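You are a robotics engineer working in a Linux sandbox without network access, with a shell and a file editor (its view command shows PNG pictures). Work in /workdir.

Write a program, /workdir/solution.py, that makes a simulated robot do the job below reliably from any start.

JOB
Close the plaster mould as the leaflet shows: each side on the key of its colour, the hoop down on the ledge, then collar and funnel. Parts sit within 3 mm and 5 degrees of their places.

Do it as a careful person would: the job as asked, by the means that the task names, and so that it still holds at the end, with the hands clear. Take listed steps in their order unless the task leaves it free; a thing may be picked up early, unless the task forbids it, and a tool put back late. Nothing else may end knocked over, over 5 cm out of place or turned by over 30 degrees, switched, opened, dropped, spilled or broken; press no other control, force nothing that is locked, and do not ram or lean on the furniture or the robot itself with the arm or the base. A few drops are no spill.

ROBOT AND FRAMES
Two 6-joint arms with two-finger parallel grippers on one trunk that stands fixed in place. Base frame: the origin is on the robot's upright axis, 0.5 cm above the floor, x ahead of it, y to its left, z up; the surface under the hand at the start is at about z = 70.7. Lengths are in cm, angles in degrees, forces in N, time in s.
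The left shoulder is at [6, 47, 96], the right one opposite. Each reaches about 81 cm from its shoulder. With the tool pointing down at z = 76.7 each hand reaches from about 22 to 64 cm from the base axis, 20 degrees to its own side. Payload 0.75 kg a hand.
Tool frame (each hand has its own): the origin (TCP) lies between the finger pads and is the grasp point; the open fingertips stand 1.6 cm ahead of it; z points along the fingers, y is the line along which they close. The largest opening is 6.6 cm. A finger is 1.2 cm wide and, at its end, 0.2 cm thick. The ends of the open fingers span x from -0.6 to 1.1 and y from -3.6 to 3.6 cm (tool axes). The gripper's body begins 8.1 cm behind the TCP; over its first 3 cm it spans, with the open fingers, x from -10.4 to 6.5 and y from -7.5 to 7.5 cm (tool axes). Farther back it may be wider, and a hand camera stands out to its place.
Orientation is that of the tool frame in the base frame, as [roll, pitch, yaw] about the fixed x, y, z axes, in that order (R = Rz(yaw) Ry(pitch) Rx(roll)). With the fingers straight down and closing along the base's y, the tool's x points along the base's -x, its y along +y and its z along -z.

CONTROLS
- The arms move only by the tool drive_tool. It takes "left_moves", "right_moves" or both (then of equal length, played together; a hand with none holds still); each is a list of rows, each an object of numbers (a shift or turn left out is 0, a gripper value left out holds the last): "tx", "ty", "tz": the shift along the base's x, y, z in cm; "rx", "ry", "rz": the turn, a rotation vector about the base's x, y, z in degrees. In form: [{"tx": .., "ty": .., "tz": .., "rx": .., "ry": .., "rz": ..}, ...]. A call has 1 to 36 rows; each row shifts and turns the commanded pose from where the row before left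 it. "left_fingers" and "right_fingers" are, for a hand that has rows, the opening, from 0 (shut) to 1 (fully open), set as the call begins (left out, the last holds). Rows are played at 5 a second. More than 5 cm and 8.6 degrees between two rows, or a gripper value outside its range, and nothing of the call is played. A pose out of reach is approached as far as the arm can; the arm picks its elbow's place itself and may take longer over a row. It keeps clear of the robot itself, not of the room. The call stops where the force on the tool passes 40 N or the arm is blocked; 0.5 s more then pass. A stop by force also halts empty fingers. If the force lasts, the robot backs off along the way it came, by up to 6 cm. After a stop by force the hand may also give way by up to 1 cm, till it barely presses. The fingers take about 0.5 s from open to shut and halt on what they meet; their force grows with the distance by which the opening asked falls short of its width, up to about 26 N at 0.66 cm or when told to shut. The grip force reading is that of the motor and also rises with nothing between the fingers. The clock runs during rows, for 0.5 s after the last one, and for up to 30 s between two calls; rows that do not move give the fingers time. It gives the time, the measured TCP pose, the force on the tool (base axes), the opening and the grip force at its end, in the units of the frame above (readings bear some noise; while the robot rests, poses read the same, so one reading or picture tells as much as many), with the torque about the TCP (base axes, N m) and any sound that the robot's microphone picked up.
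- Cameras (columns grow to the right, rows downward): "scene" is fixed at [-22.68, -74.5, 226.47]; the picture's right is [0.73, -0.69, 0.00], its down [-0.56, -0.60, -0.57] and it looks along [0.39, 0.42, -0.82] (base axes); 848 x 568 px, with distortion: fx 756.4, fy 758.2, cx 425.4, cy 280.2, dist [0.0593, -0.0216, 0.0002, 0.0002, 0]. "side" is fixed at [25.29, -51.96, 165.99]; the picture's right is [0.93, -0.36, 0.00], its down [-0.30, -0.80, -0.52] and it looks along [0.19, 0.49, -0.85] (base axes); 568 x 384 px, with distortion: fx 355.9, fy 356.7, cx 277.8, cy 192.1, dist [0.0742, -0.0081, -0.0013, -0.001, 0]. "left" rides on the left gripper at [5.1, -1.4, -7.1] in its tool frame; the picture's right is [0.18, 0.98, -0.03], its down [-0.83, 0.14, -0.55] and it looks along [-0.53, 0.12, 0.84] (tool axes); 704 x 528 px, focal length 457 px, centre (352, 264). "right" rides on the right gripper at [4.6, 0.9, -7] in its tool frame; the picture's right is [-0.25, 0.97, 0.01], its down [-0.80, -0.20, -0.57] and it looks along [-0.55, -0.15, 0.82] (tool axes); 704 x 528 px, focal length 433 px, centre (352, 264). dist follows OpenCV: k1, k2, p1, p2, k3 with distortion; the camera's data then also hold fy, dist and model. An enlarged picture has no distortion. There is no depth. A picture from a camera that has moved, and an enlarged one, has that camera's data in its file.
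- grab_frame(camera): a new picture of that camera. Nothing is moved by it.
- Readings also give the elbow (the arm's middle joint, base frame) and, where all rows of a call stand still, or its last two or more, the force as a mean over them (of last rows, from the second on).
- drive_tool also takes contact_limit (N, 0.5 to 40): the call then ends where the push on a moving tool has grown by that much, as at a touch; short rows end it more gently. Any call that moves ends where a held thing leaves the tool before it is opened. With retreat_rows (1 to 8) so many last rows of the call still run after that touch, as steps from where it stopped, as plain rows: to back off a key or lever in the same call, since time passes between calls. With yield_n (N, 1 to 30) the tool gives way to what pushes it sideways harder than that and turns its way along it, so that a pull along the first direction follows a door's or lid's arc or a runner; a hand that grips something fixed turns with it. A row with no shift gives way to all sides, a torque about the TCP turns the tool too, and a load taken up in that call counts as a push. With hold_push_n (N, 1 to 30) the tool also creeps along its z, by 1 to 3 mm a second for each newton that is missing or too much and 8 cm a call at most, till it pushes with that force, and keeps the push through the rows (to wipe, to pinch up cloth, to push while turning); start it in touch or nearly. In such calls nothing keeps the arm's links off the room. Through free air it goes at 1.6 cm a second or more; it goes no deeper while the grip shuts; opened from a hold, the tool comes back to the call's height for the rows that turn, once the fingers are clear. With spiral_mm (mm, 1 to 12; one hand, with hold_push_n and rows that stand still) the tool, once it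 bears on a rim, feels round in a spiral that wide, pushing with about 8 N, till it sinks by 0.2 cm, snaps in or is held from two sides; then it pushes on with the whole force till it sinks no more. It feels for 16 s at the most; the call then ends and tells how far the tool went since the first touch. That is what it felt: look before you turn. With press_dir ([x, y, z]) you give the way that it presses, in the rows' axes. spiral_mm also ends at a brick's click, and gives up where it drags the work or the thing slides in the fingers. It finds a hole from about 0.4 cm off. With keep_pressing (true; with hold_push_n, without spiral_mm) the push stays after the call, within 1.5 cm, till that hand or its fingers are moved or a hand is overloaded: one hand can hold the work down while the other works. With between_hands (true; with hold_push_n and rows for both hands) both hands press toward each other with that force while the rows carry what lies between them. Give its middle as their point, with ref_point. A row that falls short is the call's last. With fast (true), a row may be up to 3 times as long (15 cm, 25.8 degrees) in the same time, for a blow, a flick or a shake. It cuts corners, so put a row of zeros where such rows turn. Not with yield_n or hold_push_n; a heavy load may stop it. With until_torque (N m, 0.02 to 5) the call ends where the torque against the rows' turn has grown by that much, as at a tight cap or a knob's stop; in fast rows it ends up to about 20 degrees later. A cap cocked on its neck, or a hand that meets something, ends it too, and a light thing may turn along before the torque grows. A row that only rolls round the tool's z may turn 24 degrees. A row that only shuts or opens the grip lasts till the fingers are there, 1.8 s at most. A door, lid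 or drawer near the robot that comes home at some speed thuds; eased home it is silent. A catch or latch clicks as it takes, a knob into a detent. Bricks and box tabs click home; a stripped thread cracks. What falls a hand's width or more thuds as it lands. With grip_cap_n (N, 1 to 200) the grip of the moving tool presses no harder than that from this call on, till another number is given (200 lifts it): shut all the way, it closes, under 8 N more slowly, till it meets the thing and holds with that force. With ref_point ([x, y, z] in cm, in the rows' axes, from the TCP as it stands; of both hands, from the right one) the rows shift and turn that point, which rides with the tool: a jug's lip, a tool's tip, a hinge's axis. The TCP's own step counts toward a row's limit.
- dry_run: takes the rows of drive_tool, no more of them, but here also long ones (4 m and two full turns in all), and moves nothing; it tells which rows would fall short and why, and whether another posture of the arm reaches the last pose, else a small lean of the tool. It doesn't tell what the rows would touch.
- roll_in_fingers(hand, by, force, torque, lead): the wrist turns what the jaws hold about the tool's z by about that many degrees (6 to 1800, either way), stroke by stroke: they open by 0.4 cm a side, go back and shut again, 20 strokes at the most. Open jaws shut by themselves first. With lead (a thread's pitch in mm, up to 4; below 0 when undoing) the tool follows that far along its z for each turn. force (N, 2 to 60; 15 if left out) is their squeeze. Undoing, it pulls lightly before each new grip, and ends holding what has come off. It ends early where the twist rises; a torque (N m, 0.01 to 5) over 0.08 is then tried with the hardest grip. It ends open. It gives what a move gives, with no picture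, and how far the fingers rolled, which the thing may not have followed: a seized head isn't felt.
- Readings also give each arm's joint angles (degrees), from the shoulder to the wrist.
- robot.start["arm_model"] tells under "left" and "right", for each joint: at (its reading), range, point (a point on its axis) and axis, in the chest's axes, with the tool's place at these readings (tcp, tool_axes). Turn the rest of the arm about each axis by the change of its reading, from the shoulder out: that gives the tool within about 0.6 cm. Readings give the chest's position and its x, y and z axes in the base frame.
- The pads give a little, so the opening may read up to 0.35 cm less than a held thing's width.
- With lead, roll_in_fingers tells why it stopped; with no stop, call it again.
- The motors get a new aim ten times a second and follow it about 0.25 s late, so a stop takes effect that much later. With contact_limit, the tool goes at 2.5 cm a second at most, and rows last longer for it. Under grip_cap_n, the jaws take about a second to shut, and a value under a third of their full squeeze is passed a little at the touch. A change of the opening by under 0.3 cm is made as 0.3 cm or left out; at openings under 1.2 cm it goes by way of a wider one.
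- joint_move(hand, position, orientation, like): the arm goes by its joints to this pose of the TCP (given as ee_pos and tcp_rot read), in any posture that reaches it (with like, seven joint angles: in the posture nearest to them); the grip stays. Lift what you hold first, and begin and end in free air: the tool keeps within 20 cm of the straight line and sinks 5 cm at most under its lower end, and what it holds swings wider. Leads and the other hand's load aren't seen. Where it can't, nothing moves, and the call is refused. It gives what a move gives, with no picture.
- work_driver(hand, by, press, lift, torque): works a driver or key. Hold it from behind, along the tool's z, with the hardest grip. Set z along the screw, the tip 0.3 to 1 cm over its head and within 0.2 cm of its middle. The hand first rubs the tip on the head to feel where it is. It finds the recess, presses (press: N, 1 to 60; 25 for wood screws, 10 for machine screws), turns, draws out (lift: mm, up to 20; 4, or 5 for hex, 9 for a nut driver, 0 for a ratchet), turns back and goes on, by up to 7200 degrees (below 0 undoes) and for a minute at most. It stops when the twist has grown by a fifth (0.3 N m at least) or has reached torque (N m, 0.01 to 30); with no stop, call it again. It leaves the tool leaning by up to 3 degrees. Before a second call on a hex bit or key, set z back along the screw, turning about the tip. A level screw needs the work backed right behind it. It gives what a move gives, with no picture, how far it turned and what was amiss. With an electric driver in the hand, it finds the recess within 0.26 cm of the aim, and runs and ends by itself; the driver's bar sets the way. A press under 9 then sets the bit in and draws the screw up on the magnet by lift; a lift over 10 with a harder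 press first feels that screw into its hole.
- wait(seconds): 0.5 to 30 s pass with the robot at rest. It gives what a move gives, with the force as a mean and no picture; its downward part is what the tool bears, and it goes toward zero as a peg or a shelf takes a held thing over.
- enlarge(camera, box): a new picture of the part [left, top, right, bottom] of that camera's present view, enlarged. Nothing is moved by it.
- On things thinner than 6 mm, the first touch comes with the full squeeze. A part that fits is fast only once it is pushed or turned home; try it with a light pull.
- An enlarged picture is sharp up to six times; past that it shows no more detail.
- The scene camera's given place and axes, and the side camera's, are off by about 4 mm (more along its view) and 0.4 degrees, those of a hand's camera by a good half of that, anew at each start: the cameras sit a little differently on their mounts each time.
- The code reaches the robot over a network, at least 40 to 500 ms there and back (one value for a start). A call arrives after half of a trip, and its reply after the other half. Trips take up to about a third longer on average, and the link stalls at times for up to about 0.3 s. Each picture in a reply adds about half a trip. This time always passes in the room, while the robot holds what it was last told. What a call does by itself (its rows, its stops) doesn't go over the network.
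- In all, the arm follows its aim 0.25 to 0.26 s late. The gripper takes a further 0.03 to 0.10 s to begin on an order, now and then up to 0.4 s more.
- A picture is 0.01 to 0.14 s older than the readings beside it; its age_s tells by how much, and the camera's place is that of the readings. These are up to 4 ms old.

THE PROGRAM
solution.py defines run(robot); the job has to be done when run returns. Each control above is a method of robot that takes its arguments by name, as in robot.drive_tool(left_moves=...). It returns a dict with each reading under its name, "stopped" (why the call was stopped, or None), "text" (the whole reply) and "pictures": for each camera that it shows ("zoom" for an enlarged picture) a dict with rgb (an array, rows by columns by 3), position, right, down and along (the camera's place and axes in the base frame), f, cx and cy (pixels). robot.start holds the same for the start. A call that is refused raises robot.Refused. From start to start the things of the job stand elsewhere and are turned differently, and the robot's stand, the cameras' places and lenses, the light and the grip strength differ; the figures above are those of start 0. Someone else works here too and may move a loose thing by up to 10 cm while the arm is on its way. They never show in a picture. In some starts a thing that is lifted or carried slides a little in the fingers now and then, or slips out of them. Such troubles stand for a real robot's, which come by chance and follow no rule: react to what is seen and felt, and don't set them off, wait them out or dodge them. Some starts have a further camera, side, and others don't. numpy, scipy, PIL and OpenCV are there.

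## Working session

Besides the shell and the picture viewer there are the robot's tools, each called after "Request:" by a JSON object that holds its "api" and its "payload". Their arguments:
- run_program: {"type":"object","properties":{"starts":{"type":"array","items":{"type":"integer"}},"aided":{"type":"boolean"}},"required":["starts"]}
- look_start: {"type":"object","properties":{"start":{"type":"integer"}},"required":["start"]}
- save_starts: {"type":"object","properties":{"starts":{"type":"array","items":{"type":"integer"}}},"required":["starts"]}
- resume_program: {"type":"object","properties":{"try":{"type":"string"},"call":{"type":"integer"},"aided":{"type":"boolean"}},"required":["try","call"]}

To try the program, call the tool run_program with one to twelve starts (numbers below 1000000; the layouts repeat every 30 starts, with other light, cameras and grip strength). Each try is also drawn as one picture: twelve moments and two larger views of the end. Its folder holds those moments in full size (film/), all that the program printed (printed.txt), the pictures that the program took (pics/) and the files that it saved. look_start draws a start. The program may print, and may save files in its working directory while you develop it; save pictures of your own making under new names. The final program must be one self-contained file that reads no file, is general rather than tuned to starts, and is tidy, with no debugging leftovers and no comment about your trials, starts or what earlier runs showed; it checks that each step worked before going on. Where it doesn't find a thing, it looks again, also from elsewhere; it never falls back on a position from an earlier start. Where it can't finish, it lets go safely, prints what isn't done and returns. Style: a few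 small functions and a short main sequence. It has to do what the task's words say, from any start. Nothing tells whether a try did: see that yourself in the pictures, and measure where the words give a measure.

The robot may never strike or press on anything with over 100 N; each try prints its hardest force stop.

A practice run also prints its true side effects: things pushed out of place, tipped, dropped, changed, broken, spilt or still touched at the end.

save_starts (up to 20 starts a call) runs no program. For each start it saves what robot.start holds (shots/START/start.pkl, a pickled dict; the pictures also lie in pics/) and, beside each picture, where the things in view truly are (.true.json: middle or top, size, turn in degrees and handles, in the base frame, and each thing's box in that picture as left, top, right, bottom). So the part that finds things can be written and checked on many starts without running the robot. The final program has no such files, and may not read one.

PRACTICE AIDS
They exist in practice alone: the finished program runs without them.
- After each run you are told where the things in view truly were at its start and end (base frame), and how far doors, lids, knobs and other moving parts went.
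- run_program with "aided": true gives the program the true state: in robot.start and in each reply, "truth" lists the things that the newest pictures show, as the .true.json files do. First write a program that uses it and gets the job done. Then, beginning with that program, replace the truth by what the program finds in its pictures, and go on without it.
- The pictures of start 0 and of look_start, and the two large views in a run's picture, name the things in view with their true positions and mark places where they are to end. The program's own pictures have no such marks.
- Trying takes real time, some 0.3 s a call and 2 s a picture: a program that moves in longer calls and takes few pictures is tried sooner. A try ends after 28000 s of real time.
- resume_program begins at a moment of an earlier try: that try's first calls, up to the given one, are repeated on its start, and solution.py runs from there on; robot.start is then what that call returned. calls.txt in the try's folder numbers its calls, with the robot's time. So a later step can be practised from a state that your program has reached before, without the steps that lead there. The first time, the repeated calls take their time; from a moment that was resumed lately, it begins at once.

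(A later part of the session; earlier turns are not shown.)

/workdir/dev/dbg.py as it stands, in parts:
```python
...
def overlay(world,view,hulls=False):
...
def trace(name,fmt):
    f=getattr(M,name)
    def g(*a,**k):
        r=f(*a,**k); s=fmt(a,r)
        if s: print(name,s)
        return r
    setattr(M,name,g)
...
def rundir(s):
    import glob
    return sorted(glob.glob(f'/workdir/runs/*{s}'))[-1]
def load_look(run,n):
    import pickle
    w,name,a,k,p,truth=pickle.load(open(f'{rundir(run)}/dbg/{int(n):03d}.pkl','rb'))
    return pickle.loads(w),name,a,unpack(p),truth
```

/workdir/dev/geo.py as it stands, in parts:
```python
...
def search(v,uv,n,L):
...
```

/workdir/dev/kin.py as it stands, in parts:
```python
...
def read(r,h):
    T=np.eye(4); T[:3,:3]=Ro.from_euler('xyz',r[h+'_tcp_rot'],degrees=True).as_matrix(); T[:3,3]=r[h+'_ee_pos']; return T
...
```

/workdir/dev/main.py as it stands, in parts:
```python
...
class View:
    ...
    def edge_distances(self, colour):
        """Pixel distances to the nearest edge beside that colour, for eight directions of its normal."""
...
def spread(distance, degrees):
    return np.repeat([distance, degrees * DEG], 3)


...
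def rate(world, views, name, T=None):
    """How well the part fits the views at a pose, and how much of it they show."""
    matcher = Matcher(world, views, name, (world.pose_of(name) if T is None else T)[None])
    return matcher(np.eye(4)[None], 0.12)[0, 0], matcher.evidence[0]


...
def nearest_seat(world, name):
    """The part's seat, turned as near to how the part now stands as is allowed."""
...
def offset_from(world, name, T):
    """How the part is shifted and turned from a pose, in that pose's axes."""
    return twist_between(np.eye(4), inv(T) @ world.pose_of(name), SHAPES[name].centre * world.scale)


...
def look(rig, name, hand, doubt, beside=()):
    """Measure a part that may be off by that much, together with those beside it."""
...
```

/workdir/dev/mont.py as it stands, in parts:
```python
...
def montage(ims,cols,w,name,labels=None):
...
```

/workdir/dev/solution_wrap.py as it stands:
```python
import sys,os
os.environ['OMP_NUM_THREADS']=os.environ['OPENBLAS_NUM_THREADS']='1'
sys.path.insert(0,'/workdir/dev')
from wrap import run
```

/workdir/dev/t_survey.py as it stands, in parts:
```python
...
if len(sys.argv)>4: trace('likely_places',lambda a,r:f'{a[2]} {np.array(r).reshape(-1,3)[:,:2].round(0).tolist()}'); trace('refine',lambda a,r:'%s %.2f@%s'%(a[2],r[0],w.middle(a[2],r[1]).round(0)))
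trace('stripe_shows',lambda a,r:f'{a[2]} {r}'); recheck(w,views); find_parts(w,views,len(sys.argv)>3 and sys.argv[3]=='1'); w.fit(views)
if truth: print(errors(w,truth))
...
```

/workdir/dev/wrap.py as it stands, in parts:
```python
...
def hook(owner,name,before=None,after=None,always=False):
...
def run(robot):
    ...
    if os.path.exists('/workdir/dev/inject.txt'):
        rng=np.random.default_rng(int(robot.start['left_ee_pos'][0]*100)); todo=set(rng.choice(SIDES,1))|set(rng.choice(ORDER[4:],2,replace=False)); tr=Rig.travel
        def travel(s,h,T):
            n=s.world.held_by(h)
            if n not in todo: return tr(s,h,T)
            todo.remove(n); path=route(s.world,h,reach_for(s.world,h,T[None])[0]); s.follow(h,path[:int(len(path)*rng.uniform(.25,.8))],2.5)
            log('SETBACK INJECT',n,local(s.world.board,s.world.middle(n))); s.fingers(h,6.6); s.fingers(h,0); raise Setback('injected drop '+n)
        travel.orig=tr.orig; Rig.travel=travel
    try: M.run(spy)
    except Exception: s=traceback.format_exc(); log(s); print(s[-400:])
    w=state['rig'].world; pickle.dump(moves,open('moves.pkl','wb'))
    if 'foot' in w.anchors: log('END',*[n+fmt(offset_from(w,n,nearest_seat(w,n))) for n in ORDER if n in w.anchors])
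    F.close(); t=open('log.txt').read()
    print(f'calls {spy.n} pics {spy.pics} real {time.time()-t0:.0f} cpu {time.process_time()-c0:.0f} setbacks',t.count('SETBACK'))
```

View /workdir/runs/027_start307/film.png

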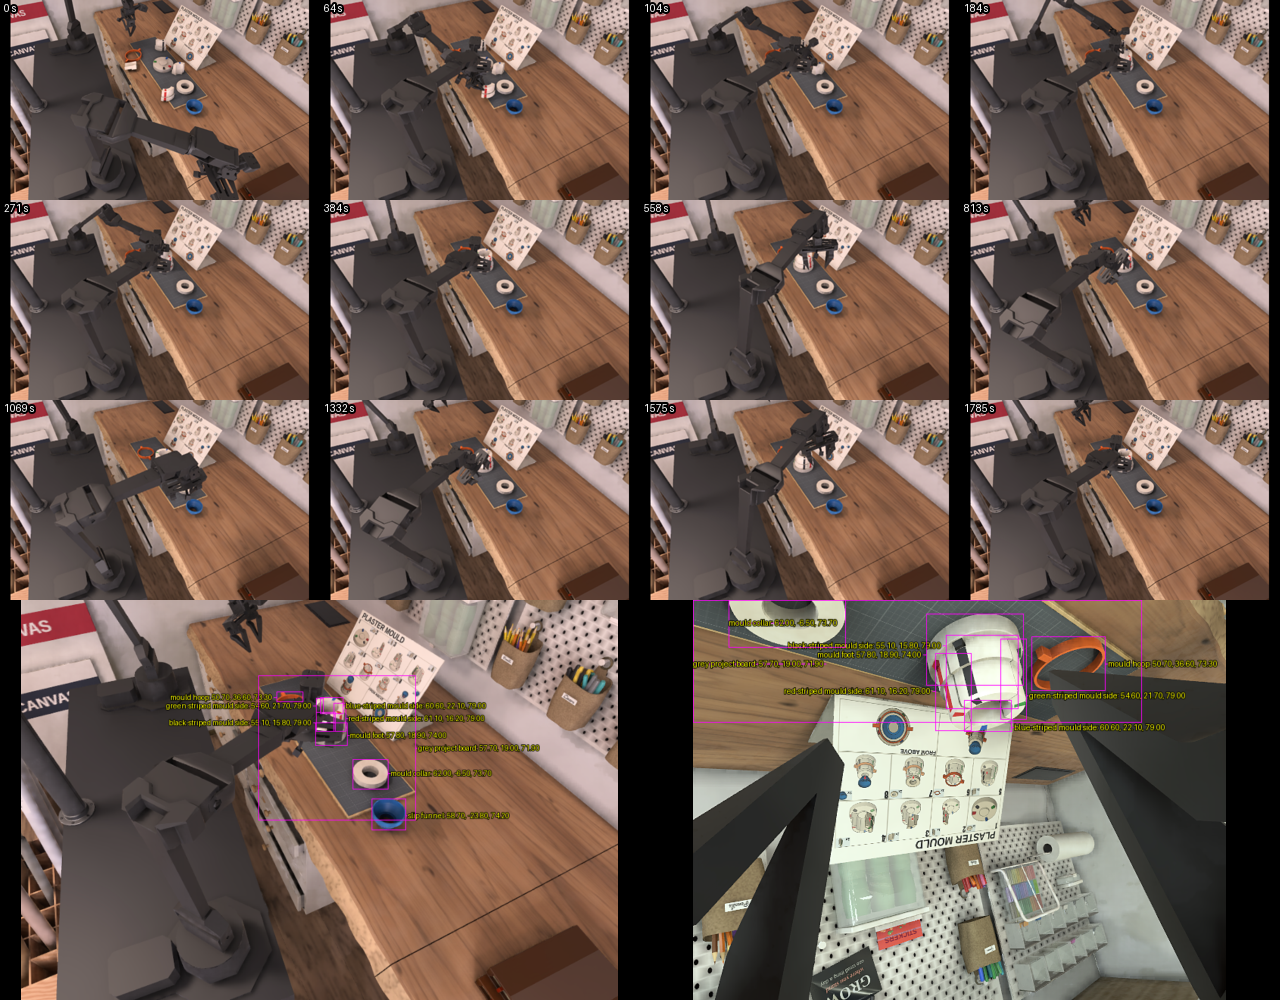

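```bash
cd /workdir && sed -n '1,6p;255,345p' runs/027_start307/calls.txt | cut -c1-150; ls runs/027_start307/pics | head -6; cat runs/027_start307/pics/$(ls runs/027_start307/pics | grep json | sed -n 20p) | head -c 600
```

```text
1 2.7 s joint_move
2 4.8 s joint_move
3 5.0 s enlarge
4 5.4 s enlarge
5 5.8 s enlarge
6 6.2 s enlarge
255 391.6 s joint_move
256 391.9 s enlarge
257 392.3 s enlarge
258 392.6 s enlarge
259 393.0 s enlarge
260 395.9 s drive_tool
261 397.2 s drive_tool
262 398.2 s joint_move
263 400.4 s drive_tool
264 401.7 s drive_tool
265 402.7 s joint_move
266 403.0 s enlarge
267 403.3 s enlarge
268 403.7 s enlarge
269 404.2 s enlarge
270 419.6 s drive_tool
271 421.0 s drive_tool
272 421.9 s joint_move
273 424.6 s drive_tool
274 425.9 s drive_tool
275 426.9 s joint_move
276 427.1 s enlarge
277 427.5 s enlarge
278 427.9 s enlarge
279 428.3 s enlarge
280 443.4 s drive_tool
281 444.7 s drive_tool
282 445.7 s joint_move
283 448.2 s drive_tool
284 449.6 s drive_tool
285 450.6 s joint_move
286 450.8 s enlarge
287 451.1 s enlarge
288 451.5 s enlarge
289 451.8 s enlarge
290 466.2 s drive_tool
291 467.6 s drive_tool
292 468.6 s joint_move
293 471.3 s drive_tool
294 472.7 s drive_tool
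295 473.7 s joint_move
296 474.0 s enlarge
297 474.4 s enlarge
298 474.7 s enlarge
299 475.1 s enlarge
300 489.9 s drive_tool
301 492.7 s drive_tool
302 495.4 s drive_tool
303 496.7 s drive_tool
304 497.7 s joint_move
305 500.1 s drive_tool
306 501.5 s drive_tool
307 502.6 s joint_move
308 502.8 s enlarge
309 503.1 s enlarge
310 503.4 s enlarge
311 503.8 s enlarge
312 506.7 s drive_tool
313 508.0 s drive_tool
314 509.0 s joint_move
315 511.2 s drive_tool
316 512.6 s drive_tool
317 513.5 s joint_move
318 513.8 s enlarge
319 514.1 s enlarge
320 514.5 s enlarge
321 514.9 s enlarge
322 528.7 s drive_tool
323 530.0 s drive_tool
324 531.0 s joint_move
325 533.6 s drive_tool
326 535.0 s drive_tool
327 536.0 s joint_move
328 536.2 s enlarge
329 536.6 s enlarge
330 537.1 s enlarge
331 537.5 s enlarge
332 553.1 s drive_tool
333 554.4 s drive_tool
334 555.5 s joint_move
335 558.0 s drive_tool
336 559.4 s drive_tool
337 560.4 s joint_move
338 560.6 s enlarge
339 561.0 s enlarge
340 561.4 s enlarge
341 561.7 s enlarge
342 577.1 s drive_tool
343 578.4 s drive_tool
344 579.4 s joint_move
345 582.1 s drive_tool
000_left.json
000_left.png
000_right.json
000_right.png
000_scene.json
000_scene.png
{"position": [-12.94, -127.33, 211.9], "right": [0.9199, -0.3922, 0.0], "down": [-0.2738, -0.6422, -0.716], "along": [0.2808, 0.6586, -0.6981], "f": 3841.5, "cx": 77.9, "cy": 150.2, "age_s": 0.119}
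```

```bash
cd /workdir && grep -n joint_move runs/027_start307/calls.txt | head -12 | cut -d: -f2 | tr '\n' ';'; echo; sed -n '195,256p' runs/027_start307/calls.txt | awk '{printf "%s:%s:%s ", $1,$2,substr($4,1,1)}'; echo; ls runs/027_start307/pics | grep png | sed -n '100,135p' | tr '\n' ' '; cat dev/mont.py; cat dev/dbg.py
```

```text
1 2.7 s joint_move;2 4.8 s joint_move;7 12.2 s joint_move;8 13.8 s joint_move;252 386.9 s joint_move;255 391.6 s joint_move;262 398.2 s joint_move;265 402.7 s joint_move;272 421.9 s joint_move;275 426.9 s joint_move;282 445.7 s joint_move;285 450.6 s joint_move;
195:307.2:e 196:309.3:d 197:311.1:d 198:311.4:e 199:311.7:e 200:314.6:d 201:314.9:e 202:315.3:e 203:318.0:d 204:320.4:d 205:320.7:e 206:321.1:e 207:326.1:d 208:327.4:d 209:327.7:e 210:328.0:e 211:328.4:e 212:331.0:d 213:332.6:d 214:332.8:e 215:333.2:e 216:333.6:e 217:336.2:d 218:337.8:d 219:339.8:d 220:340.1:e 221:340.4:e 222:340.7:e 223:345.9:d 224:346.3:e 225:346.7:e 226:347.1:e 227:349.8:d 228:351.4:d 229:352.7:d 230:353.0:e 231:353.4:e 232:353.7:e 233:357.1:d 234:357.3:e 235:357.7:e 236:358.1:e 237:363.6:d 238:363.8:e 239:364.2:e 240:364.5:e 241:366.9:d 242:368.6:d 243:368.9:e 244:369.3:e 245:369.6:e 246:372.9:d 247:375.3:d 248:380.3:d 249:381.8:d 250:384.5:d 251:385.9:d 252:386.9:j 253:389.3:d 254:390.6:d 255:391.6:j 256:391.9:e 
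187_zoom.png 190_zoom.png 191_zoom.png 194_zoom.png 195_zoom.png 197_zoom.png 198_zoom.png 201_zoom.png 202_zoom.png 206_zoom.png 207_zoom.png 208_zoom.png 210_zoom.png 211_zoom.png 212_zoom.png 217_zoom.png 218_zoom.png 219_zoom.png 222_zoom.png 223_zoom.png 226_zoom.png 227_zoom.png 229_zoom.png 230_zoom.png 233_zoom.png 234_zoom.png 238_zoom.png 239_zoom.png 240_zoom.png 243_zoom.png 244_zoom.png 245_zoom.png 249_zoom.png 250_zoom.png 251_zoom.png 254_zoom.png import numpy as np, cv2
def montage(ims,cols,w,name,labels=None):
    h=max(int(w*i.shape[0]/i.shape[1]) for i in ims)
    rows=(len(ims)+cols-1)//cols
    M=np.zeros((rows*h,cols*w,3),np.uint8)
    for k,i in enumerate(ims):
        j=cv2.resize(i,(w,int(w*i.shape[0]/i.shape[1])),interpolation=cv2.INTER_AREA)
        if labels: cv2.putText(j,str(labels[k]),(3,14),0,0.5,(255,255,0),1,cv2.LINE_AA)
        M[k//cols*h:k//cols*h+j.shape[0],k%cols*w:k%cols*w+w]=j
    cv2.imwrite(name,M[...,::-1])
import numpy as np, cv2
import main as M
from main import *
np.set_printoptions(suppress=True,precision=2,linewidth=200)
NAMES={**{n:n+'-striped mould side' for n in SIDES},'hoop':'mould hoop','collar':'mould collar','funnel':'slip funnel','foot':'mould foot'}
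def overlay(world,view,hulls=False):
    im=np.clip(view.image*225,0,255).astype(np.uint8).copy(); C=world.camera(view)
    for n in world.anchors:
        e=world.outline(view,n)
        for u in view.pixels(local(C,apply(world.pose_of(n),SHAPES[n].edges[e]*world.scale))):
            cv2.circle(im,tuple(int(x) for x in np.round(u*16)),14,(255,0,255),-1,cv2.LINE_AA,4)
    if hulls:
        for h,p in view.postures.items():
            for hull,T in world.hulls(h,p)[:2 if h==view.camera else 99]:
                s=local(C,apply(T,hull.corners))
                if s[:,2].min()>.1: cv2.polylines(im,[cv2.convexHull(view.pixels(s).astype(np.int32))],True,(0,255,0),1)
    return im
def errors(world,truth,names=None):
    out=''
    if 'foot' not in world.anchors or 'mould foot' not in truth: return 'no foot'
    d0=world.middle('foot')-truth['mould foot']['centre']
    for n in names or NAMES:
        t=truth.get(NAMES[n])
        if n not in world.anchors: out+=f' {n}:MISSING'; continue
        if t is None or 'size' not in t: out+=f' {n}:?'; continue
        T=world.pose_of(n); d=world.middle(n)-t['centre']-(0 if n=='foot' else d0)
        tilt=np.degrees(np.arccos(np.clip(T[2,2],-1,1)))-t['tilt']; yaw=(np.degrees(np.arctan2(T[1,0],T[0,0]))-t['yaw']+180)%360-180
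        if n=='hoop': yaw=yaw%180-90
        if n in('collar','funnel') or t['tilt']>30: yaw=0
        out+=f' {n[:4]}:{norm(d):.2f}/{tilt:.0f}/{yaw:.0f}'
    return out
def trace(name,fmt):
    f=getattr(M,name)
    def g(*a,**k):
        r=f(*a,**k); s=fmt(a,r)
        if s: print(name,s)
        return r
    setattr(M,name,g)
def unpack(p): return [View(c,{**m,'rgb':cv2.imdecode(j,1)},po,wh) for c,j,m,po,wh in p]
def rundir(s):
    import glob
    return sorted(glob.glob(f'/workdir/runs/*{s}'))[-1]
def load_look(run,n):
    import pickle
    w,name,a,k,p,truth=pickle.load(open(f'{rundir(run)}/dbg/{int(n):03d}.pkl','rb'))
    return pickle.loads(w),name,a,unpack(p),truth
```

```bash
cd /workdir && python - <<'P'
import sys,glob,cv2; sys.path.insert(0,'dev')
from mont import montage
d='runs/027_start307'
calls=[l.split()[0] for l in open(d+'/calls.txt') if 'enlarge' in l]
pics=sorted(glob.glob(d+'/pics/*zoom.png'),key=lambda f:int(f.split('/')[-1].split('_')[0]))
print(len(calls),len(pics))
m=dict(zip(calls,pics))
sel=['224','225','226','234','235','236','238','239','240','243','244','245']
montage([cv2.resize(cv2.imread(m[s])[...,::-1],(480,360)) for s in sel],3,480,'v/a.jpg',sel)
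P
```

```text
405 405
```

View /workdir/v/a.jpg

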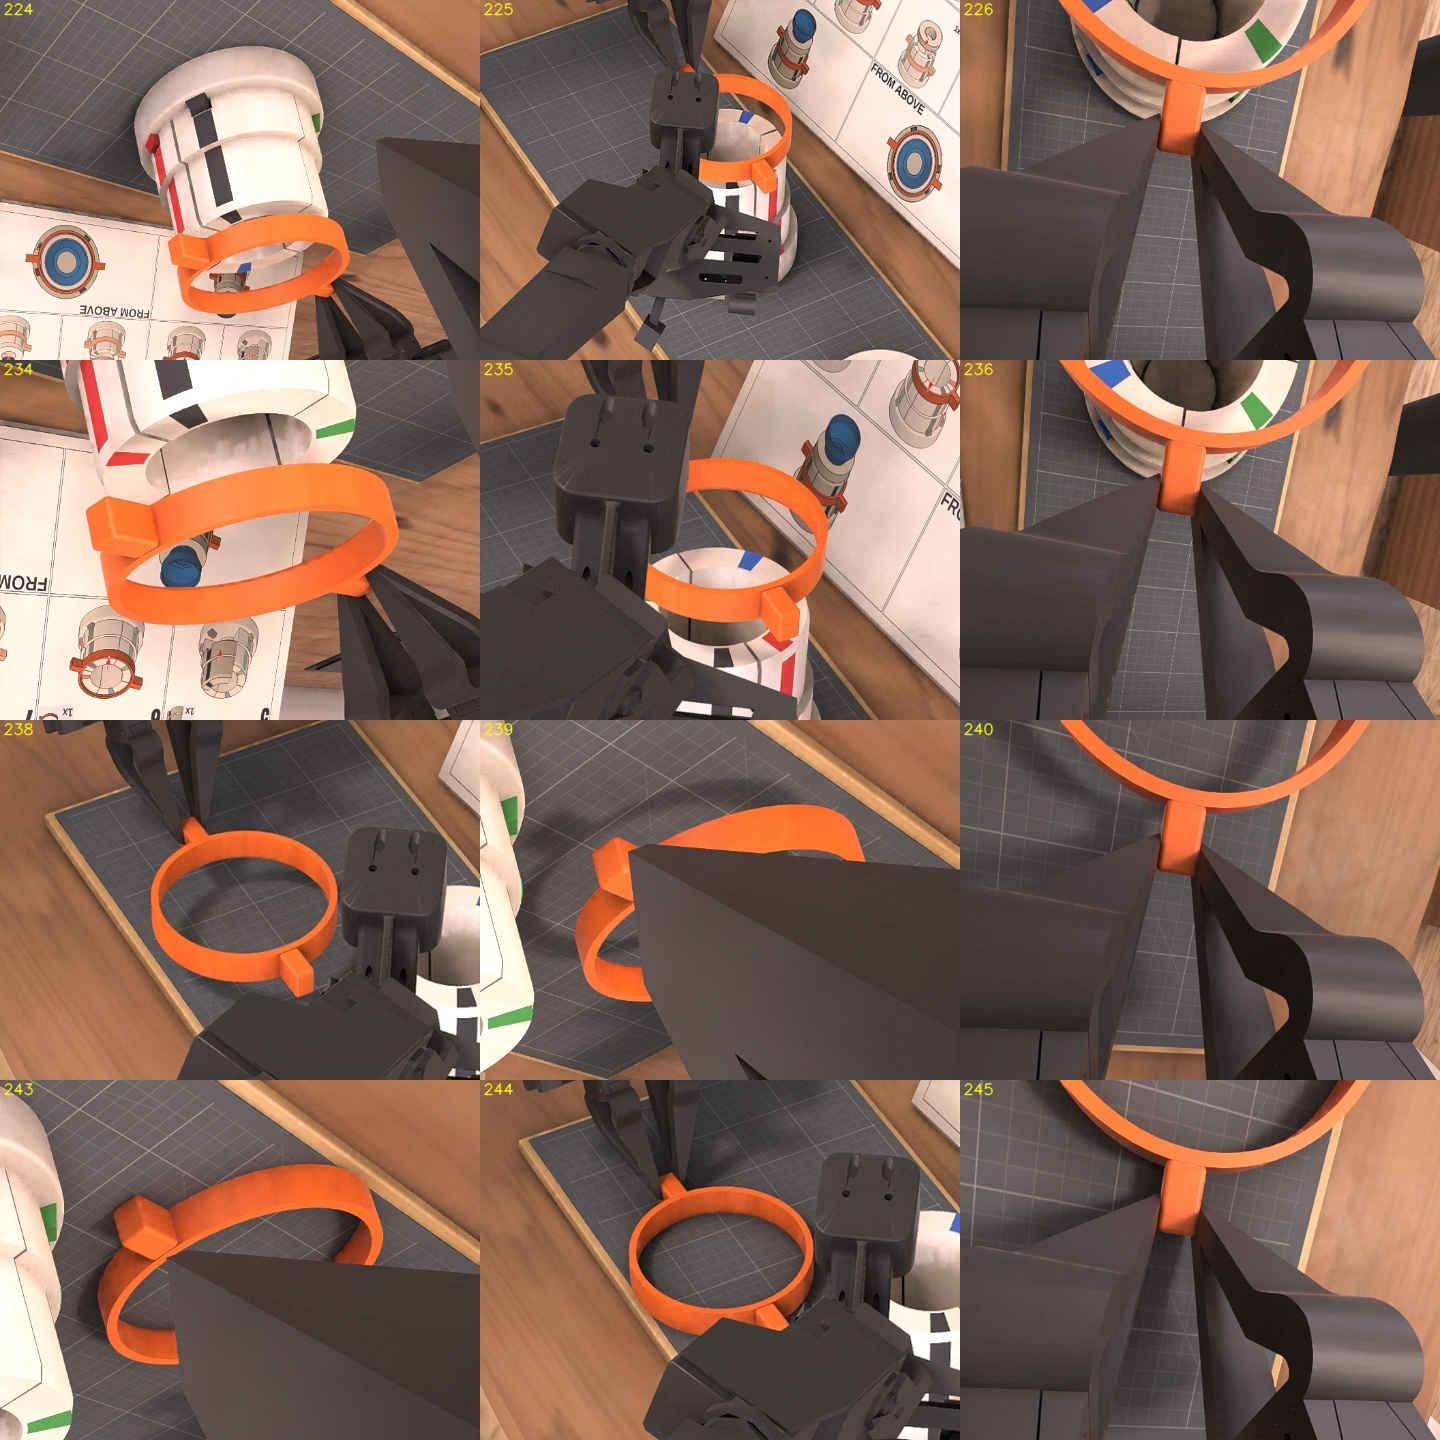

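```bash
cd /workdir && python - <<'P'
s=open('dev/wrap.py').read()
if 'lost_count' not in s:
    s=s.replace("    try: M.run(spy)\n","""    def lost_count(r,rig,step):
        if open('log.txt').read().count('not every part')>=2: raise RuntimeError('practice run ended after two failed surveys')
    hook(M,'attempt',after=lost_count)
    try: M.run(spy)
""")
    open('dev/wrap.py','w').write(s)
P
cp dev/solution_wrap.py solution.py
```

```text
(no output)
```

Request:
{"api": "run_program", "payload": {"starts": [307,304]}}

```text
start 307: the program ran to its end; ended at 696 s after 436 calls; force stops 0; side effects: none; picture: runs/028_start307/film.png
truly, at the start (base frame, cm): red-striped mould side middle [48.4, -10.2, 76.5], turned -90.0 degrees; blue-striped mould side middle [64.4, 8.6, 76.5], turned 80.0 degrees; green-striped mould side middle [35.8, 25.8, 73.3], turned -61.0 degrees; black-striped mould side middle [63.4, 37.9, 76.5], turned -122.0 degrees; mould hoop middle [41.1, 37.2, 73.0], turned 123.0 degrees; mould collar middle [62.0, -6.5, 73.7], turned -75.0 degrees; slip funnel middle [58.7, -23.8, 74.2], turned -70.0 degrees; mould foot middle [57.7, 19.0, 74.0], turned -85.0 degrees; grey project board middle [57.7, 19.0, 71.9], turned -85.0 degrees
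truly, at the end (base frame, cm): red-striped mould side middle [61.0, 16.2, 79.0], turned -40.0 degrees; blue-striped mould side middle [60.5, 22.1, 79.0], turned 50.0 degrees; green-striped mould side middle [54.6, 21.6, 79.0], turned 140.0 degrees; black-striped mould side middle [55.1, 15.8, 79.0], turned -130.0 degrees; mould hoop middle [57.7, 18.9, 79.2], turned -175.0 degrees; mould collar middle [57.7, 18.9, 83.8], turned -77.0 degrees; slip funnel middle [57.7, 18.9, 86.5], turned -52.0 degrees; mould foot middle [57.7, 19.0, 74.0], turned -85.0 degrees; grey project board middle [57.7, 19.0, 71.9], turned -85.0 degrees
truly, parts that move: middle desk unit top drawer slides from 0 (shut) to 313 (open) mm: 0 at the start, 0 to 0 on the way, 0 at the end; middle desk unit second drawer slides from 0 (shut) to 313 (open) mm: 34.6 at the start, 34.6 to 34.6 on the way, 34.6 at the end; middle desk unit third drawer slides from 0 (shut) to 313 (open) mm: 0 at the start, 0 to 0 on the way, 0 at the end; middle desk unit fourth drawer slides from 0 (shut) to 313 (open) mm: 0 at the start, 0 to 0 on the way, 0 at the end; left desk unit top drawer slides from 0 (shut) to 313 (open) mm: 0 at the start, 0 to 0 on the way, 0 at the end
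Setback: the green part isn't where it was expected
The mould is closed.
calls 436 pics 243 real 1191 cpu 216 setbacks 1

start 304: the program ran to its end; ended at 553 s after 387 calls; force stops 0; side effects: none; picture: runs/028_start304/film.png
truly, at the start (base frame, cm): red-striped mould side middle [38.3, -18.2, 76.0], turned -36.0 degrees; blue-striped mould side middle [37.6, -33.3, 76.0], turned 93.0 degrees; green-striped mould side middle [42.8, 11.9, 76.0], turned -26.0 degrees; black-striped mould side middle [54.8, 6.8, 76.0], turned 12.0 degrees; mould hoop middle [57.5, 23.7, 72.8], turned -14.0 degrees; mould collar middle [52.6, -38.1, 73.2], turned -4.0 degrees; slip funnel middle [37.1, -48.8, 74.7], turned -32.0 degrees; mould foot middle [50.6, -14.2, 73.6], turned -95.0 degrees; grey project board middle [50.6, -14.2, 71.4], turned -95.0 degrees
truly, at the end (base frame, cm): red-striped mould side middle [53.4, -17.4, 78.5], turned -50.0 degrees; blue-striped mould side middle [53.8, -11.5, 78.5], turned 40.0 degrees; green-striped mould side middle [47.9, -10.9, 78.5], turned 130.0 degrees; black-striped mould side middle [47.4, -16.8, 78.5], turned -140.0 degrees; mould hoop middle [50.6, -14.2, 78.7], turned 176.0 degrees; mould collar middle [50.5, -14.1, 83.3], turned -7.0 degrees; slip funnel middle [50.6, -14.0, 86.1], turned -55.0 degrees; mould foot middle [50.6, -14.2, 73.6], turned -95.0 degrees; grey project board middle [50.6, -14.2, 71.4], turned -95.0 degrees
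truly, parts that move: middle desk unit top drawer slides from 0 (shut) to 313 (open) mm: 0 at the start, 0 to 0 on the way, 0 at the end; middle desk unit second drawer slides from 0 (shut) to 313 (open) mm: 0 at the start, 0 to 0 on the way, 0 at the end; middle desk unit third drawer slides from 0 (shut) to 313 (open) mm: 0 at the start, 0 to 0 on the way, 0 at the end; middle desk unit fourth drawer slides from 0 (shut) to 313 (open) mm: 0 at the start, 0 to 0 on the way, 0 at the end; left desk unit top drawer slides from 0 (shut) to 313 (open) mm: 0 at the start, 0 to 0 on the way, 0 at the end; left desk unit second drawer slides from 0 (shut) to 313 (open) mm: 0 at the start, 0 to 0 on the way, 0 at the end; left desk unit third drawer slides from 0 (shut) to 313 (open) mm: 0 at the start, 0 to 0 on the way, 0 at the end
Setback: the hoop part isn't in the fingers
The mould is closed.
calls 387 pics 212 real 983 cpu 182 setbacks 2
```

```bash
cd /workdir && cp dev/main.py solution.py && grep -n -B8 -A16 SETBACK runs/028_start307/log.txt | cut -c1-170; echo; grep -n -B5 -A10 SETBACK runs/028_start304/log.txt | cut -c1-170
```

```text
61-[202 325s] PLAN hoop left seat 0.0 L30 C0 b0 z0.6 w1.31 cam+
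62-[207 332s]  look hoop risile 0.87/2.2 chg (-0.00 -0.01 0.00|-0.0 0.0 -0.1) 
63-[211 336s]  look hoop risile 0.87/2.2 chg (-0.00 -0.00 0.00|-0.0 0.0 0.1) 
64-[213 342s]  grip 1.25 30.4
65-[217 344s]  look hoop risile 0.87/1.9 chg (-0.07 -0.09 0.01|0.1 0.2 -0.6) 
66-[217 344s] PLAN hoop left seat 0.0 L29 C0 b0 z0.5 w1.45 cam+
67-[221 350s]  look hoop rilesi 0.77/1.7 chg (-0.03 0.14 -0.07|0.0 -0.1 -0.4) seat (-0.09 0.22 6.35|-0.1 -0.1 0.0) 
68-[227 357s]  look hoop rilesi 0.77/1.7 chg (0.07 -0.07 0.01|0.0 0.0 0.2) seat (0.14 -0.06 5.44|0.1 0.1 -0.0) 
69:[227 357s] SETBACK look the green part isn't where it was expected
70-[231 362s]  look hoop lerisc 0.83/1.8 chg (-0.05 0.01 0.09|0.0 -0.1 0.1) seat (0.13 -0.04 8.46|0.3 -0.1 0.0) 
71-[235 369s]  look hoop risile 0.73/1.2 chg (0.02 -0.04 -0.08|-0.0 -0.1 0.2) 
72-[240 374s]  look hoop risile 0.83/1.4 chg (-0.02 0.02 -0.03|0.1 0.1 0.1) 
73-[264 408s] recheck missing []
74-[264 408s] survey ['black', 'blue', 'collar', 'foot', 'funnel', 'green', 'hoop', 'red']
75-[264 408s] PLAN hoop left seat 0.0 L30 C0 b0 z0.6 w1.31 cam-
76-[270 422s]  look hoop lerisi 0.83/1.8 chg (-0.03 0.00 -0.02|0.0 0.4 -0.1) 
77-[274 425s]  look hoop lerisi 0.82/1.7 chg (-0.01 0.00 0.01|-0.0 -0.0 -0.0) 
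78-[276 431s]  grip 1.25 30.9
79-[280 433s]  look hoop sirile 0.73/1.1 chg (0.00 -0.28 0.09|-0.3 0.7 179.7) 
80-[280 433s] PLAN hoop left seat 0.0 L30 C0 b180 z0.4 w1.45 cam-
81-[284 439s]  look hoop rilesi 0.76/1.5 chg (0.02 -0.10 -0.03|-0.2 0.1 -0.1) seat (-0.11 -0.75 5.92|-1.3 0.6 0.0) 
82-[289 445s]  look hoop rilesi 0.76/1.6 chg (-0.03 0.07 0.02|0.0 -0.1 0.1) seat (-0.01 0.13 5.44|0.2 -0.2 -0.0) 
83-[292 450s]  look hoop rile 0.72/0.6 chg (-0.01 0.04 -0.01|-0.1 0.0 0.1) seat (0.00 0.24 0.09|0.3 -0.1 0.0) 
84-[295 453s]  look hoop rile 0.72/0.6 chg (-0.00 -0.06 -0.02|-0.2 0.1 0.0) seat (0.01 0.26 0.08|0.2 -0.3 -0.0) 
85-[298 457s]  look hoop rile 0.72/0.6 chg (-0.01 0.02 0.04|-0.0 -0.1 -0.0) seat (-0.01 0.20 0.10|0.5 -0.3 0.0) 

61-[213 325s]  look hoop lesc 0.63/0.6 chg (0.01 -0.00 0.00|0.1 -0.0 0.1) 
62-[215 329s]  grip 1.25 24.0
63-[218 331s]  look hoop scle 0.61/0.2 chg (0.04 -0.26 0.10|0.2 0.8 174.3) 
64-[218 331s] PLAN hoop left table 4.7 L15 C0 b-175 z0.5 w1.45 cam-
65-[220 335s]  look hoop le 0.00/0.0 chg (0.17 -0.02 0.11|-0.1 0.1 -3.0) 
66:[220 335s] SETBACK look the hoop part isn't in the fingers
67-[222 337s]  look hoop le 0.00/0.0 chg (0.00 0.00 0.00|0.0 0.0 0.0) 
68:[222 337s] SETBACK look the hoop part isn't in the fingers
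69-[225 342s]  look hoop sile 0.84/1.0 chg (-0.06 0.30 0.10|0.2 -0.0 9.1) 
70-[229 346s]  look hoop sile 0.84/0.9 chg (-0.11 -0.12 -0.11|-0.3 -0.2 0.1) 
71-[253 374s] recheck missing []
72-[253 374s] survey ['black', 'blue', 'collar', 'foot', 'funnel', 'green', 'hoop', 'red']
73-[253 374s] PLAN hoop left table 5.2 L35 C0 b180 z0.6 w1.32 cam-
74-[258 394s]  look hoop sile 0.86/1.7 chg (-0.00 0.05 -0.03|-0.0 0.0 0.0) 
75-[262 398s]  look hoop sile 0.86/1.5 chg (-0.00 0.01 -0.00|-0.0 -0.0 -0.0) 
76-[266 405s]  grip 1.25 24.7
77-[269 406s]  look hoop sile 0.83/1.0 chg (-0.04 0.10 -0.06|-0.4 0.1 -0.4) 
78-[269 406s] PLAN hoop left table 5.1 L35 C0 b180 z0.7 w1.45 cam-
```

```bash
cd /workdir && export OMP_NUM_THREADS=1 OPENBLAS_NUM_THREADS=1 && cat > dev/t_look.py <<'P'
import sys,pickle,types; sys.path.insert(0,'dev')
from dbg import *
from mont import montage
w,name,a,views,truth=load_look(sys.argv[1],sys.argv[2])
rig=types.SimpleNamespace(world=w,views_of=lambda *x:views)
trace('astray',lambda a,r:f'{a[2]} {r} '+' '.join('%s %.2f/%.2f'%(v.camera,*rate(w,[v],a[2])) for v in a[1])+(' seat %s'%(offset_from(w,a[2],nearest_seat(w,a[2]))/spread(1,1)) if a[2]!='foot' else ''))
try: M.look(rig,name,*a)
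except Setback as e: print('SETBACK',e)
ims=[overlay(w,v,True) for v in views]+[np.dstack([(v.colours[0]*255).astype(np.uint8)]*2+[((v.edge_distances(0).min(0)==0)*255).astype(np.uint8)]) for v in views]
montage(ims,len(views),500,'v/a.jpg',[v.camera for v in views]*2)
print([v.camera for v in views],[x[4] for x in pickle.load(open(f'{rundir(sys.argv[1])}/dbg/{int(sys.argv[2]):03d}.pkl','rb'))[4]])
P
python dev/t_look.py 028_start307 227
```

```text
astray hoop False right 0.80/0.96 left 0.80/0.33 side 0.67/0.39 seat [ 0.14 -0.06  5.44  0.13  0.16 -0.  ]
astray hoop False right 0.80/0.96 left 0.80/0.33 side 0.67/0.39 seat [ 0.14 -0.06  5.44  0.13  0.16 -0.  ]
astray foot False right 0.69/0.44 left 0.38/0.33 side 0.00/0.00
astray foot False right 0.69/0.44 left 0.38/0.33 side 0.00/0.00
astray red False right 0.58/0.53 left 0.00/0.00 side 0.11/0.14 seat [ 0.18  0.02  0.01 -0.18 -0.02 -0.78]
astray red False right 0.58/0.53 left 0.00/0.00 side 0.11/0.14 seat [ 0.18  0.02  0.01 -0.18 -0.02 -0.78]
astray blue False right 0.26/0.33 left 0.16/0.23 side 0.43/0.23 seat [ 0.05 -0.12  0.01 -0.32  0.12 -0.23]
astray blue False right 0.26/0.33 left 0.16/0.23 side 0.43/0.23 seat [ 0.05 -0.12  0.01 -0.32  0.12 -0.23]
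astray green True right 0.25/0.49 left 0.29/0.39 side 0.00/0.00 seat [-0.04 -0.12  0.02  0.24  0.13  0.04]
astray green True right 0.25/0.49 left 0.29/0.39 side 0.00/0.00 seat [-0.04 -0.12  0.02  0.3   0.17  0.03]
SETBACK the green part isn't where it was expected
['right', 'side', 'left'] [array([255., 255., 254.]), array([255., 248., 240.]), array([255., 254., 244.])]
```

View /workdir/v/a.jpg

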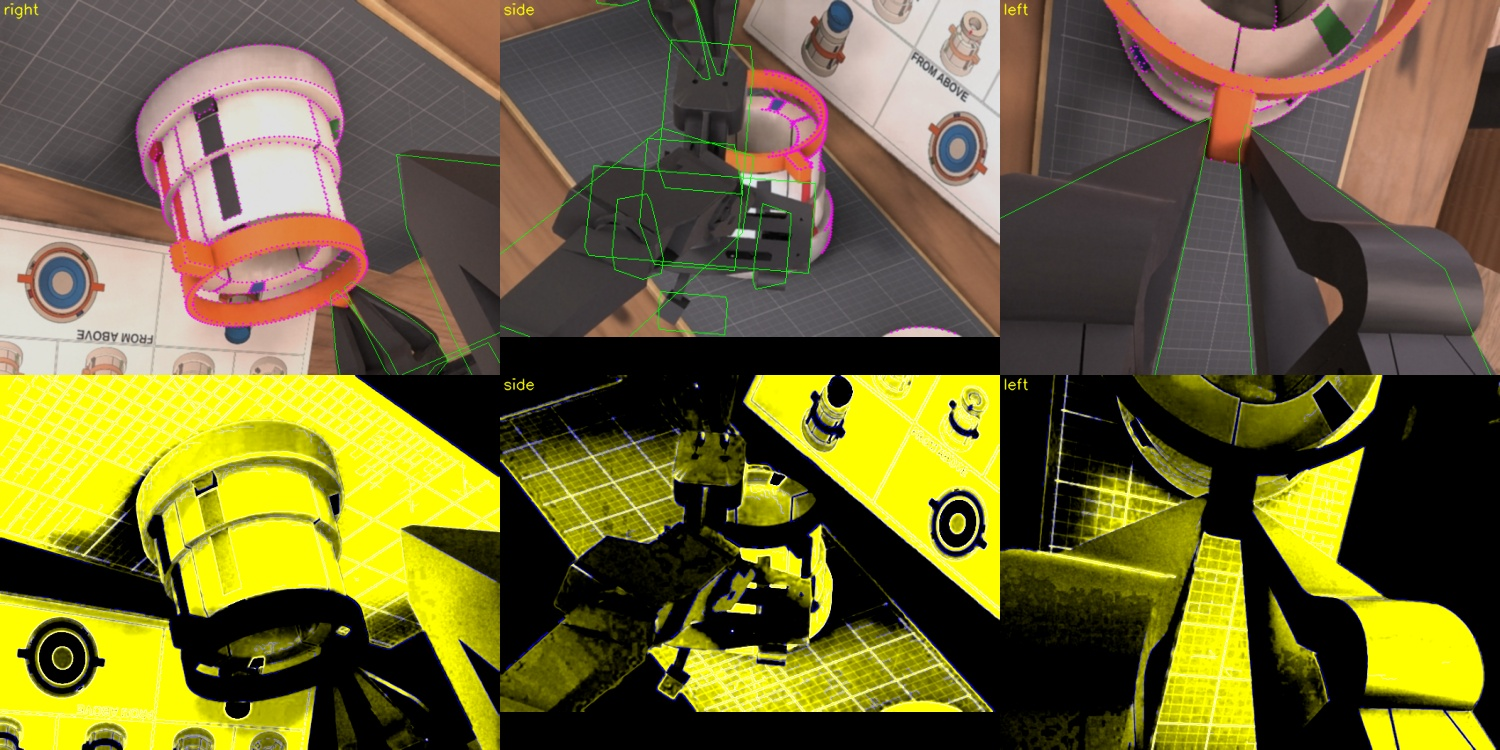

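```bash
cd /workdir && export OMP_NUM_THREADS=1 OPENBLAS_NUM_THREADS=1 && cat > dev/t_white0.py <<'P'
import sys,pickle,glob,re; sys.path.insert(0,'dev')
from dbg import *
for d in sorted(glob.glob('runs/02[23458]_*')):
    fs=sorted(f for f in glob.glob(d+'/dbg/*.pkl') if re.search(r'/\d+\.pkl',f))[::5]
    acc={}
    for f in fs:
        try: p=pickle.load(open(f,'rb'))[4]
        except Exception: continue
        for c,j,m,po,wh in p:
            px=cv2.imdecode(j,1).reshape(-1,3)[::7]; lo=px.min(1)
            top=px[lo>=np.percentile(lo,98.5)]
            if not np.allclose(np.median(top,0),wh,atol=4): continue
            ok=px[px.max(1)<245]; lo=ok.min(1); t=np.median(ok[lo>=np.percentile(lo,98.5)],0)
            ok2=px[(px.max(1)<245)&(px.min(1)>0.7*wh.min())]; t2=np.median(ok2/ok2.max(1,keepdims=True),0) if len(ok2) else t/t.max()
            acc.setdefault(c,[]).append(np.r_[wh.max(),wh[2]/wh[0],t[2]/t[0],t2[2]/t2[0]])
    print(d[-3:],' | '.join('%s %3.0f %.2f %.2f %.2f'%(c[:2],*np.median(a,0)) for c,a in sorted(acc.items())))
P
python dev/t_white0.py
```

```text
201 le 255 1.00 1.00 0.97 | ri 255 1.00 0.99 0.97 | sc 254 1.01 1.01 0.99 | si 232 1.02 1.02 1.02
202 le 228 0.90 0.90 0.90 | ri 186 0.93 0.93 0.92 | sc 197 0.88 0.88 0.88
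204 le 255 0.95 0.90 0.88 | ri 220 0.95 0.95 0.92 | sc 255 0.94 0.91 0.89 | si 237 0.93 0.93 0.90
207 le 250 1.00 1.00 0.99 | ri 255 1.00 0.95 0.95 | sc 244 0.99 0.99 0.98 | si 232 1.09 1.09 1.08
210 le 225 1.01 1.00 0.96 | ri 255 1.00 1.00 0.97 | sc 224 1.02 1.02 0.98 | si 236 1.03 1.03 1.01
212 le 234 0.97 0.96 0.95 | ri 254 1.02 1.02 1.01 | sc 238 1.00 1.00 0.98 | si 227 0.91 0.91 0.90
216 le 224 0.90 0.90 0.88 | ri 232 0.90 0.89 0.89 | sc 220 0.87 0.87 0.88 | si 208 0.86 0.86 0.86
219 le 229 0.95 0.95 0.94 | ri 239 0.94 0.94 0.93 | sc 207 1.01 1.01 1.00 | si 217 0.96 0.97 0.96
213 le 255 0.92 0.86 0.84 | ri 245 0.92 0.90 0.88 | sc 221 0.91 0.91 0.88 | si 248 0.95 0.93 0.92
214 
215 
217 
218 le 228 0.94 0.94 0.92 | ri 233 0.96 0.95 0.94 | sc 230 0.89 0.89 0.87 | si 204 0.95 0.96 0.91
220 
221 le 246 1.03 1.02 1.01 | ri 255 0.94 0.89 0.88 | sc 255 1.03 1.03 1.01 | si 252 0.96 0.97 0.95
222 le 254 0.93 0.90 0.89 | ri 227 0.93 0.93 0.91 | sc 255 0.85 0.72 0.71 | si 255 1.00 0.91 0.90
223 
224 le 228 0.88 0.89 0.87 | ri 211 0.96 0.96 0.95 | sc 235 0.93 0.94 0.93 | si 223 0.89 0.89 0.88
225 
226 le 251 0.88 0.87 0.83 | ri 255 0.92 0.89 0.88
244 le 222 0.85 0.85 0.84 | ri 205 0.88 0.88 0.88 | sc 194 0.95 0.95 0.95
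245 le 247 0.93 0.91 0.85 | ri 238 0.94 0.94 0.90 | sc 255 0.97 0.91 0.89 | si 238 0.99 0.99 0.93
247 le 236 0.90 0.90 0.89 | ri 228 0.90 0.90 0.89 | sc 236 0.89 0.89 0.88 | si 250 0.90 0.89 0.88
250 le 234 1.00 0.98 0.95 | ri 217 0.97 0.97 0.95 | sc 232 0.94 0.94 0.92 | si 205 0.97 0.97 0.96
253 le 234 0.91 0.91 0.89 | ri 231 0.98 0.97 0.96 | sc 231 0.90 0.89 0.89
255 le 220 0.89 0.89 0.85 | ri 253 0.89 0.87 0.85 | sc 204 0.84 0.83 0.82 | si 231 0.83 0.83 0.82
256 le 218 0.90 0.90 0.89 | ri 242 0.94 0.94 0.94 | sc 255 1.00 0.94 0.93 | si 237 0.94 0.93 0.92
257 le 232 0.88 0.88 0.85 | ri 244 1.00 1.00 0.97 | sc 232 0.98 0.98 0.95 | si 222 0.91 0.91 0.88
228 le 224 0.95 0.95 0.94 | ri 229 0.94 0.94 0.93 | sc 188 0.95 0.96 0.94 | si 215 0.92 0.92 0.90
229 le 230 1.01 1.01 0.99 | ri 230 1.01 1.01 1.00 | sc 206 0.98 0.98 0.95 | si 235 0.96 0.95 0.94
230 le 225 0.95 0.95 0.92 | ri 254 0.92 0.89 0.88 | sc 222 0.86 0.86 0.86 | si 253 0.94 0.94 0.93
233 le 198 0.90 0.90 0.90 | ri 212 0.87 0.87 0.81 | sc 211 0.89 0.89 0.87 | si 191 0.88 0.88 0.85
235 le 224 0.94 0.94 0.92 | ri 226 0.91 0.91 0.89 | sc 240 0.89 0.89 0.87 | si 225 0.93 0.93 0.91
236 le 224 0.99 0.98 0.97 | ri 208 1.01 1.01 0.99 | sc 192 0.97 0.97 0.96
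238 le 246 0.90 0.90 0.89 | ri 244 0.95 0.95 0.94 | sc 231 0.97 0.97 0.96 | si 214 0.94 0.94 0.93
277 le 255 0.90 0.86 0.85 | ri 243 0.88 0.87 0.86 | sc 252 0.83 0.83 0.82
304 le 201 0.83 0.83 0.82 | ri 199 0.92 0.92 0.90 | sc 198 0.94 0.94 0.93
307 le 255 0.96 0.85 0.83 | ri 255 0.93 0.81 0.80 | sc 254 0.88 0.83 0.81 | si 255 0.93 0.84 0.82
```

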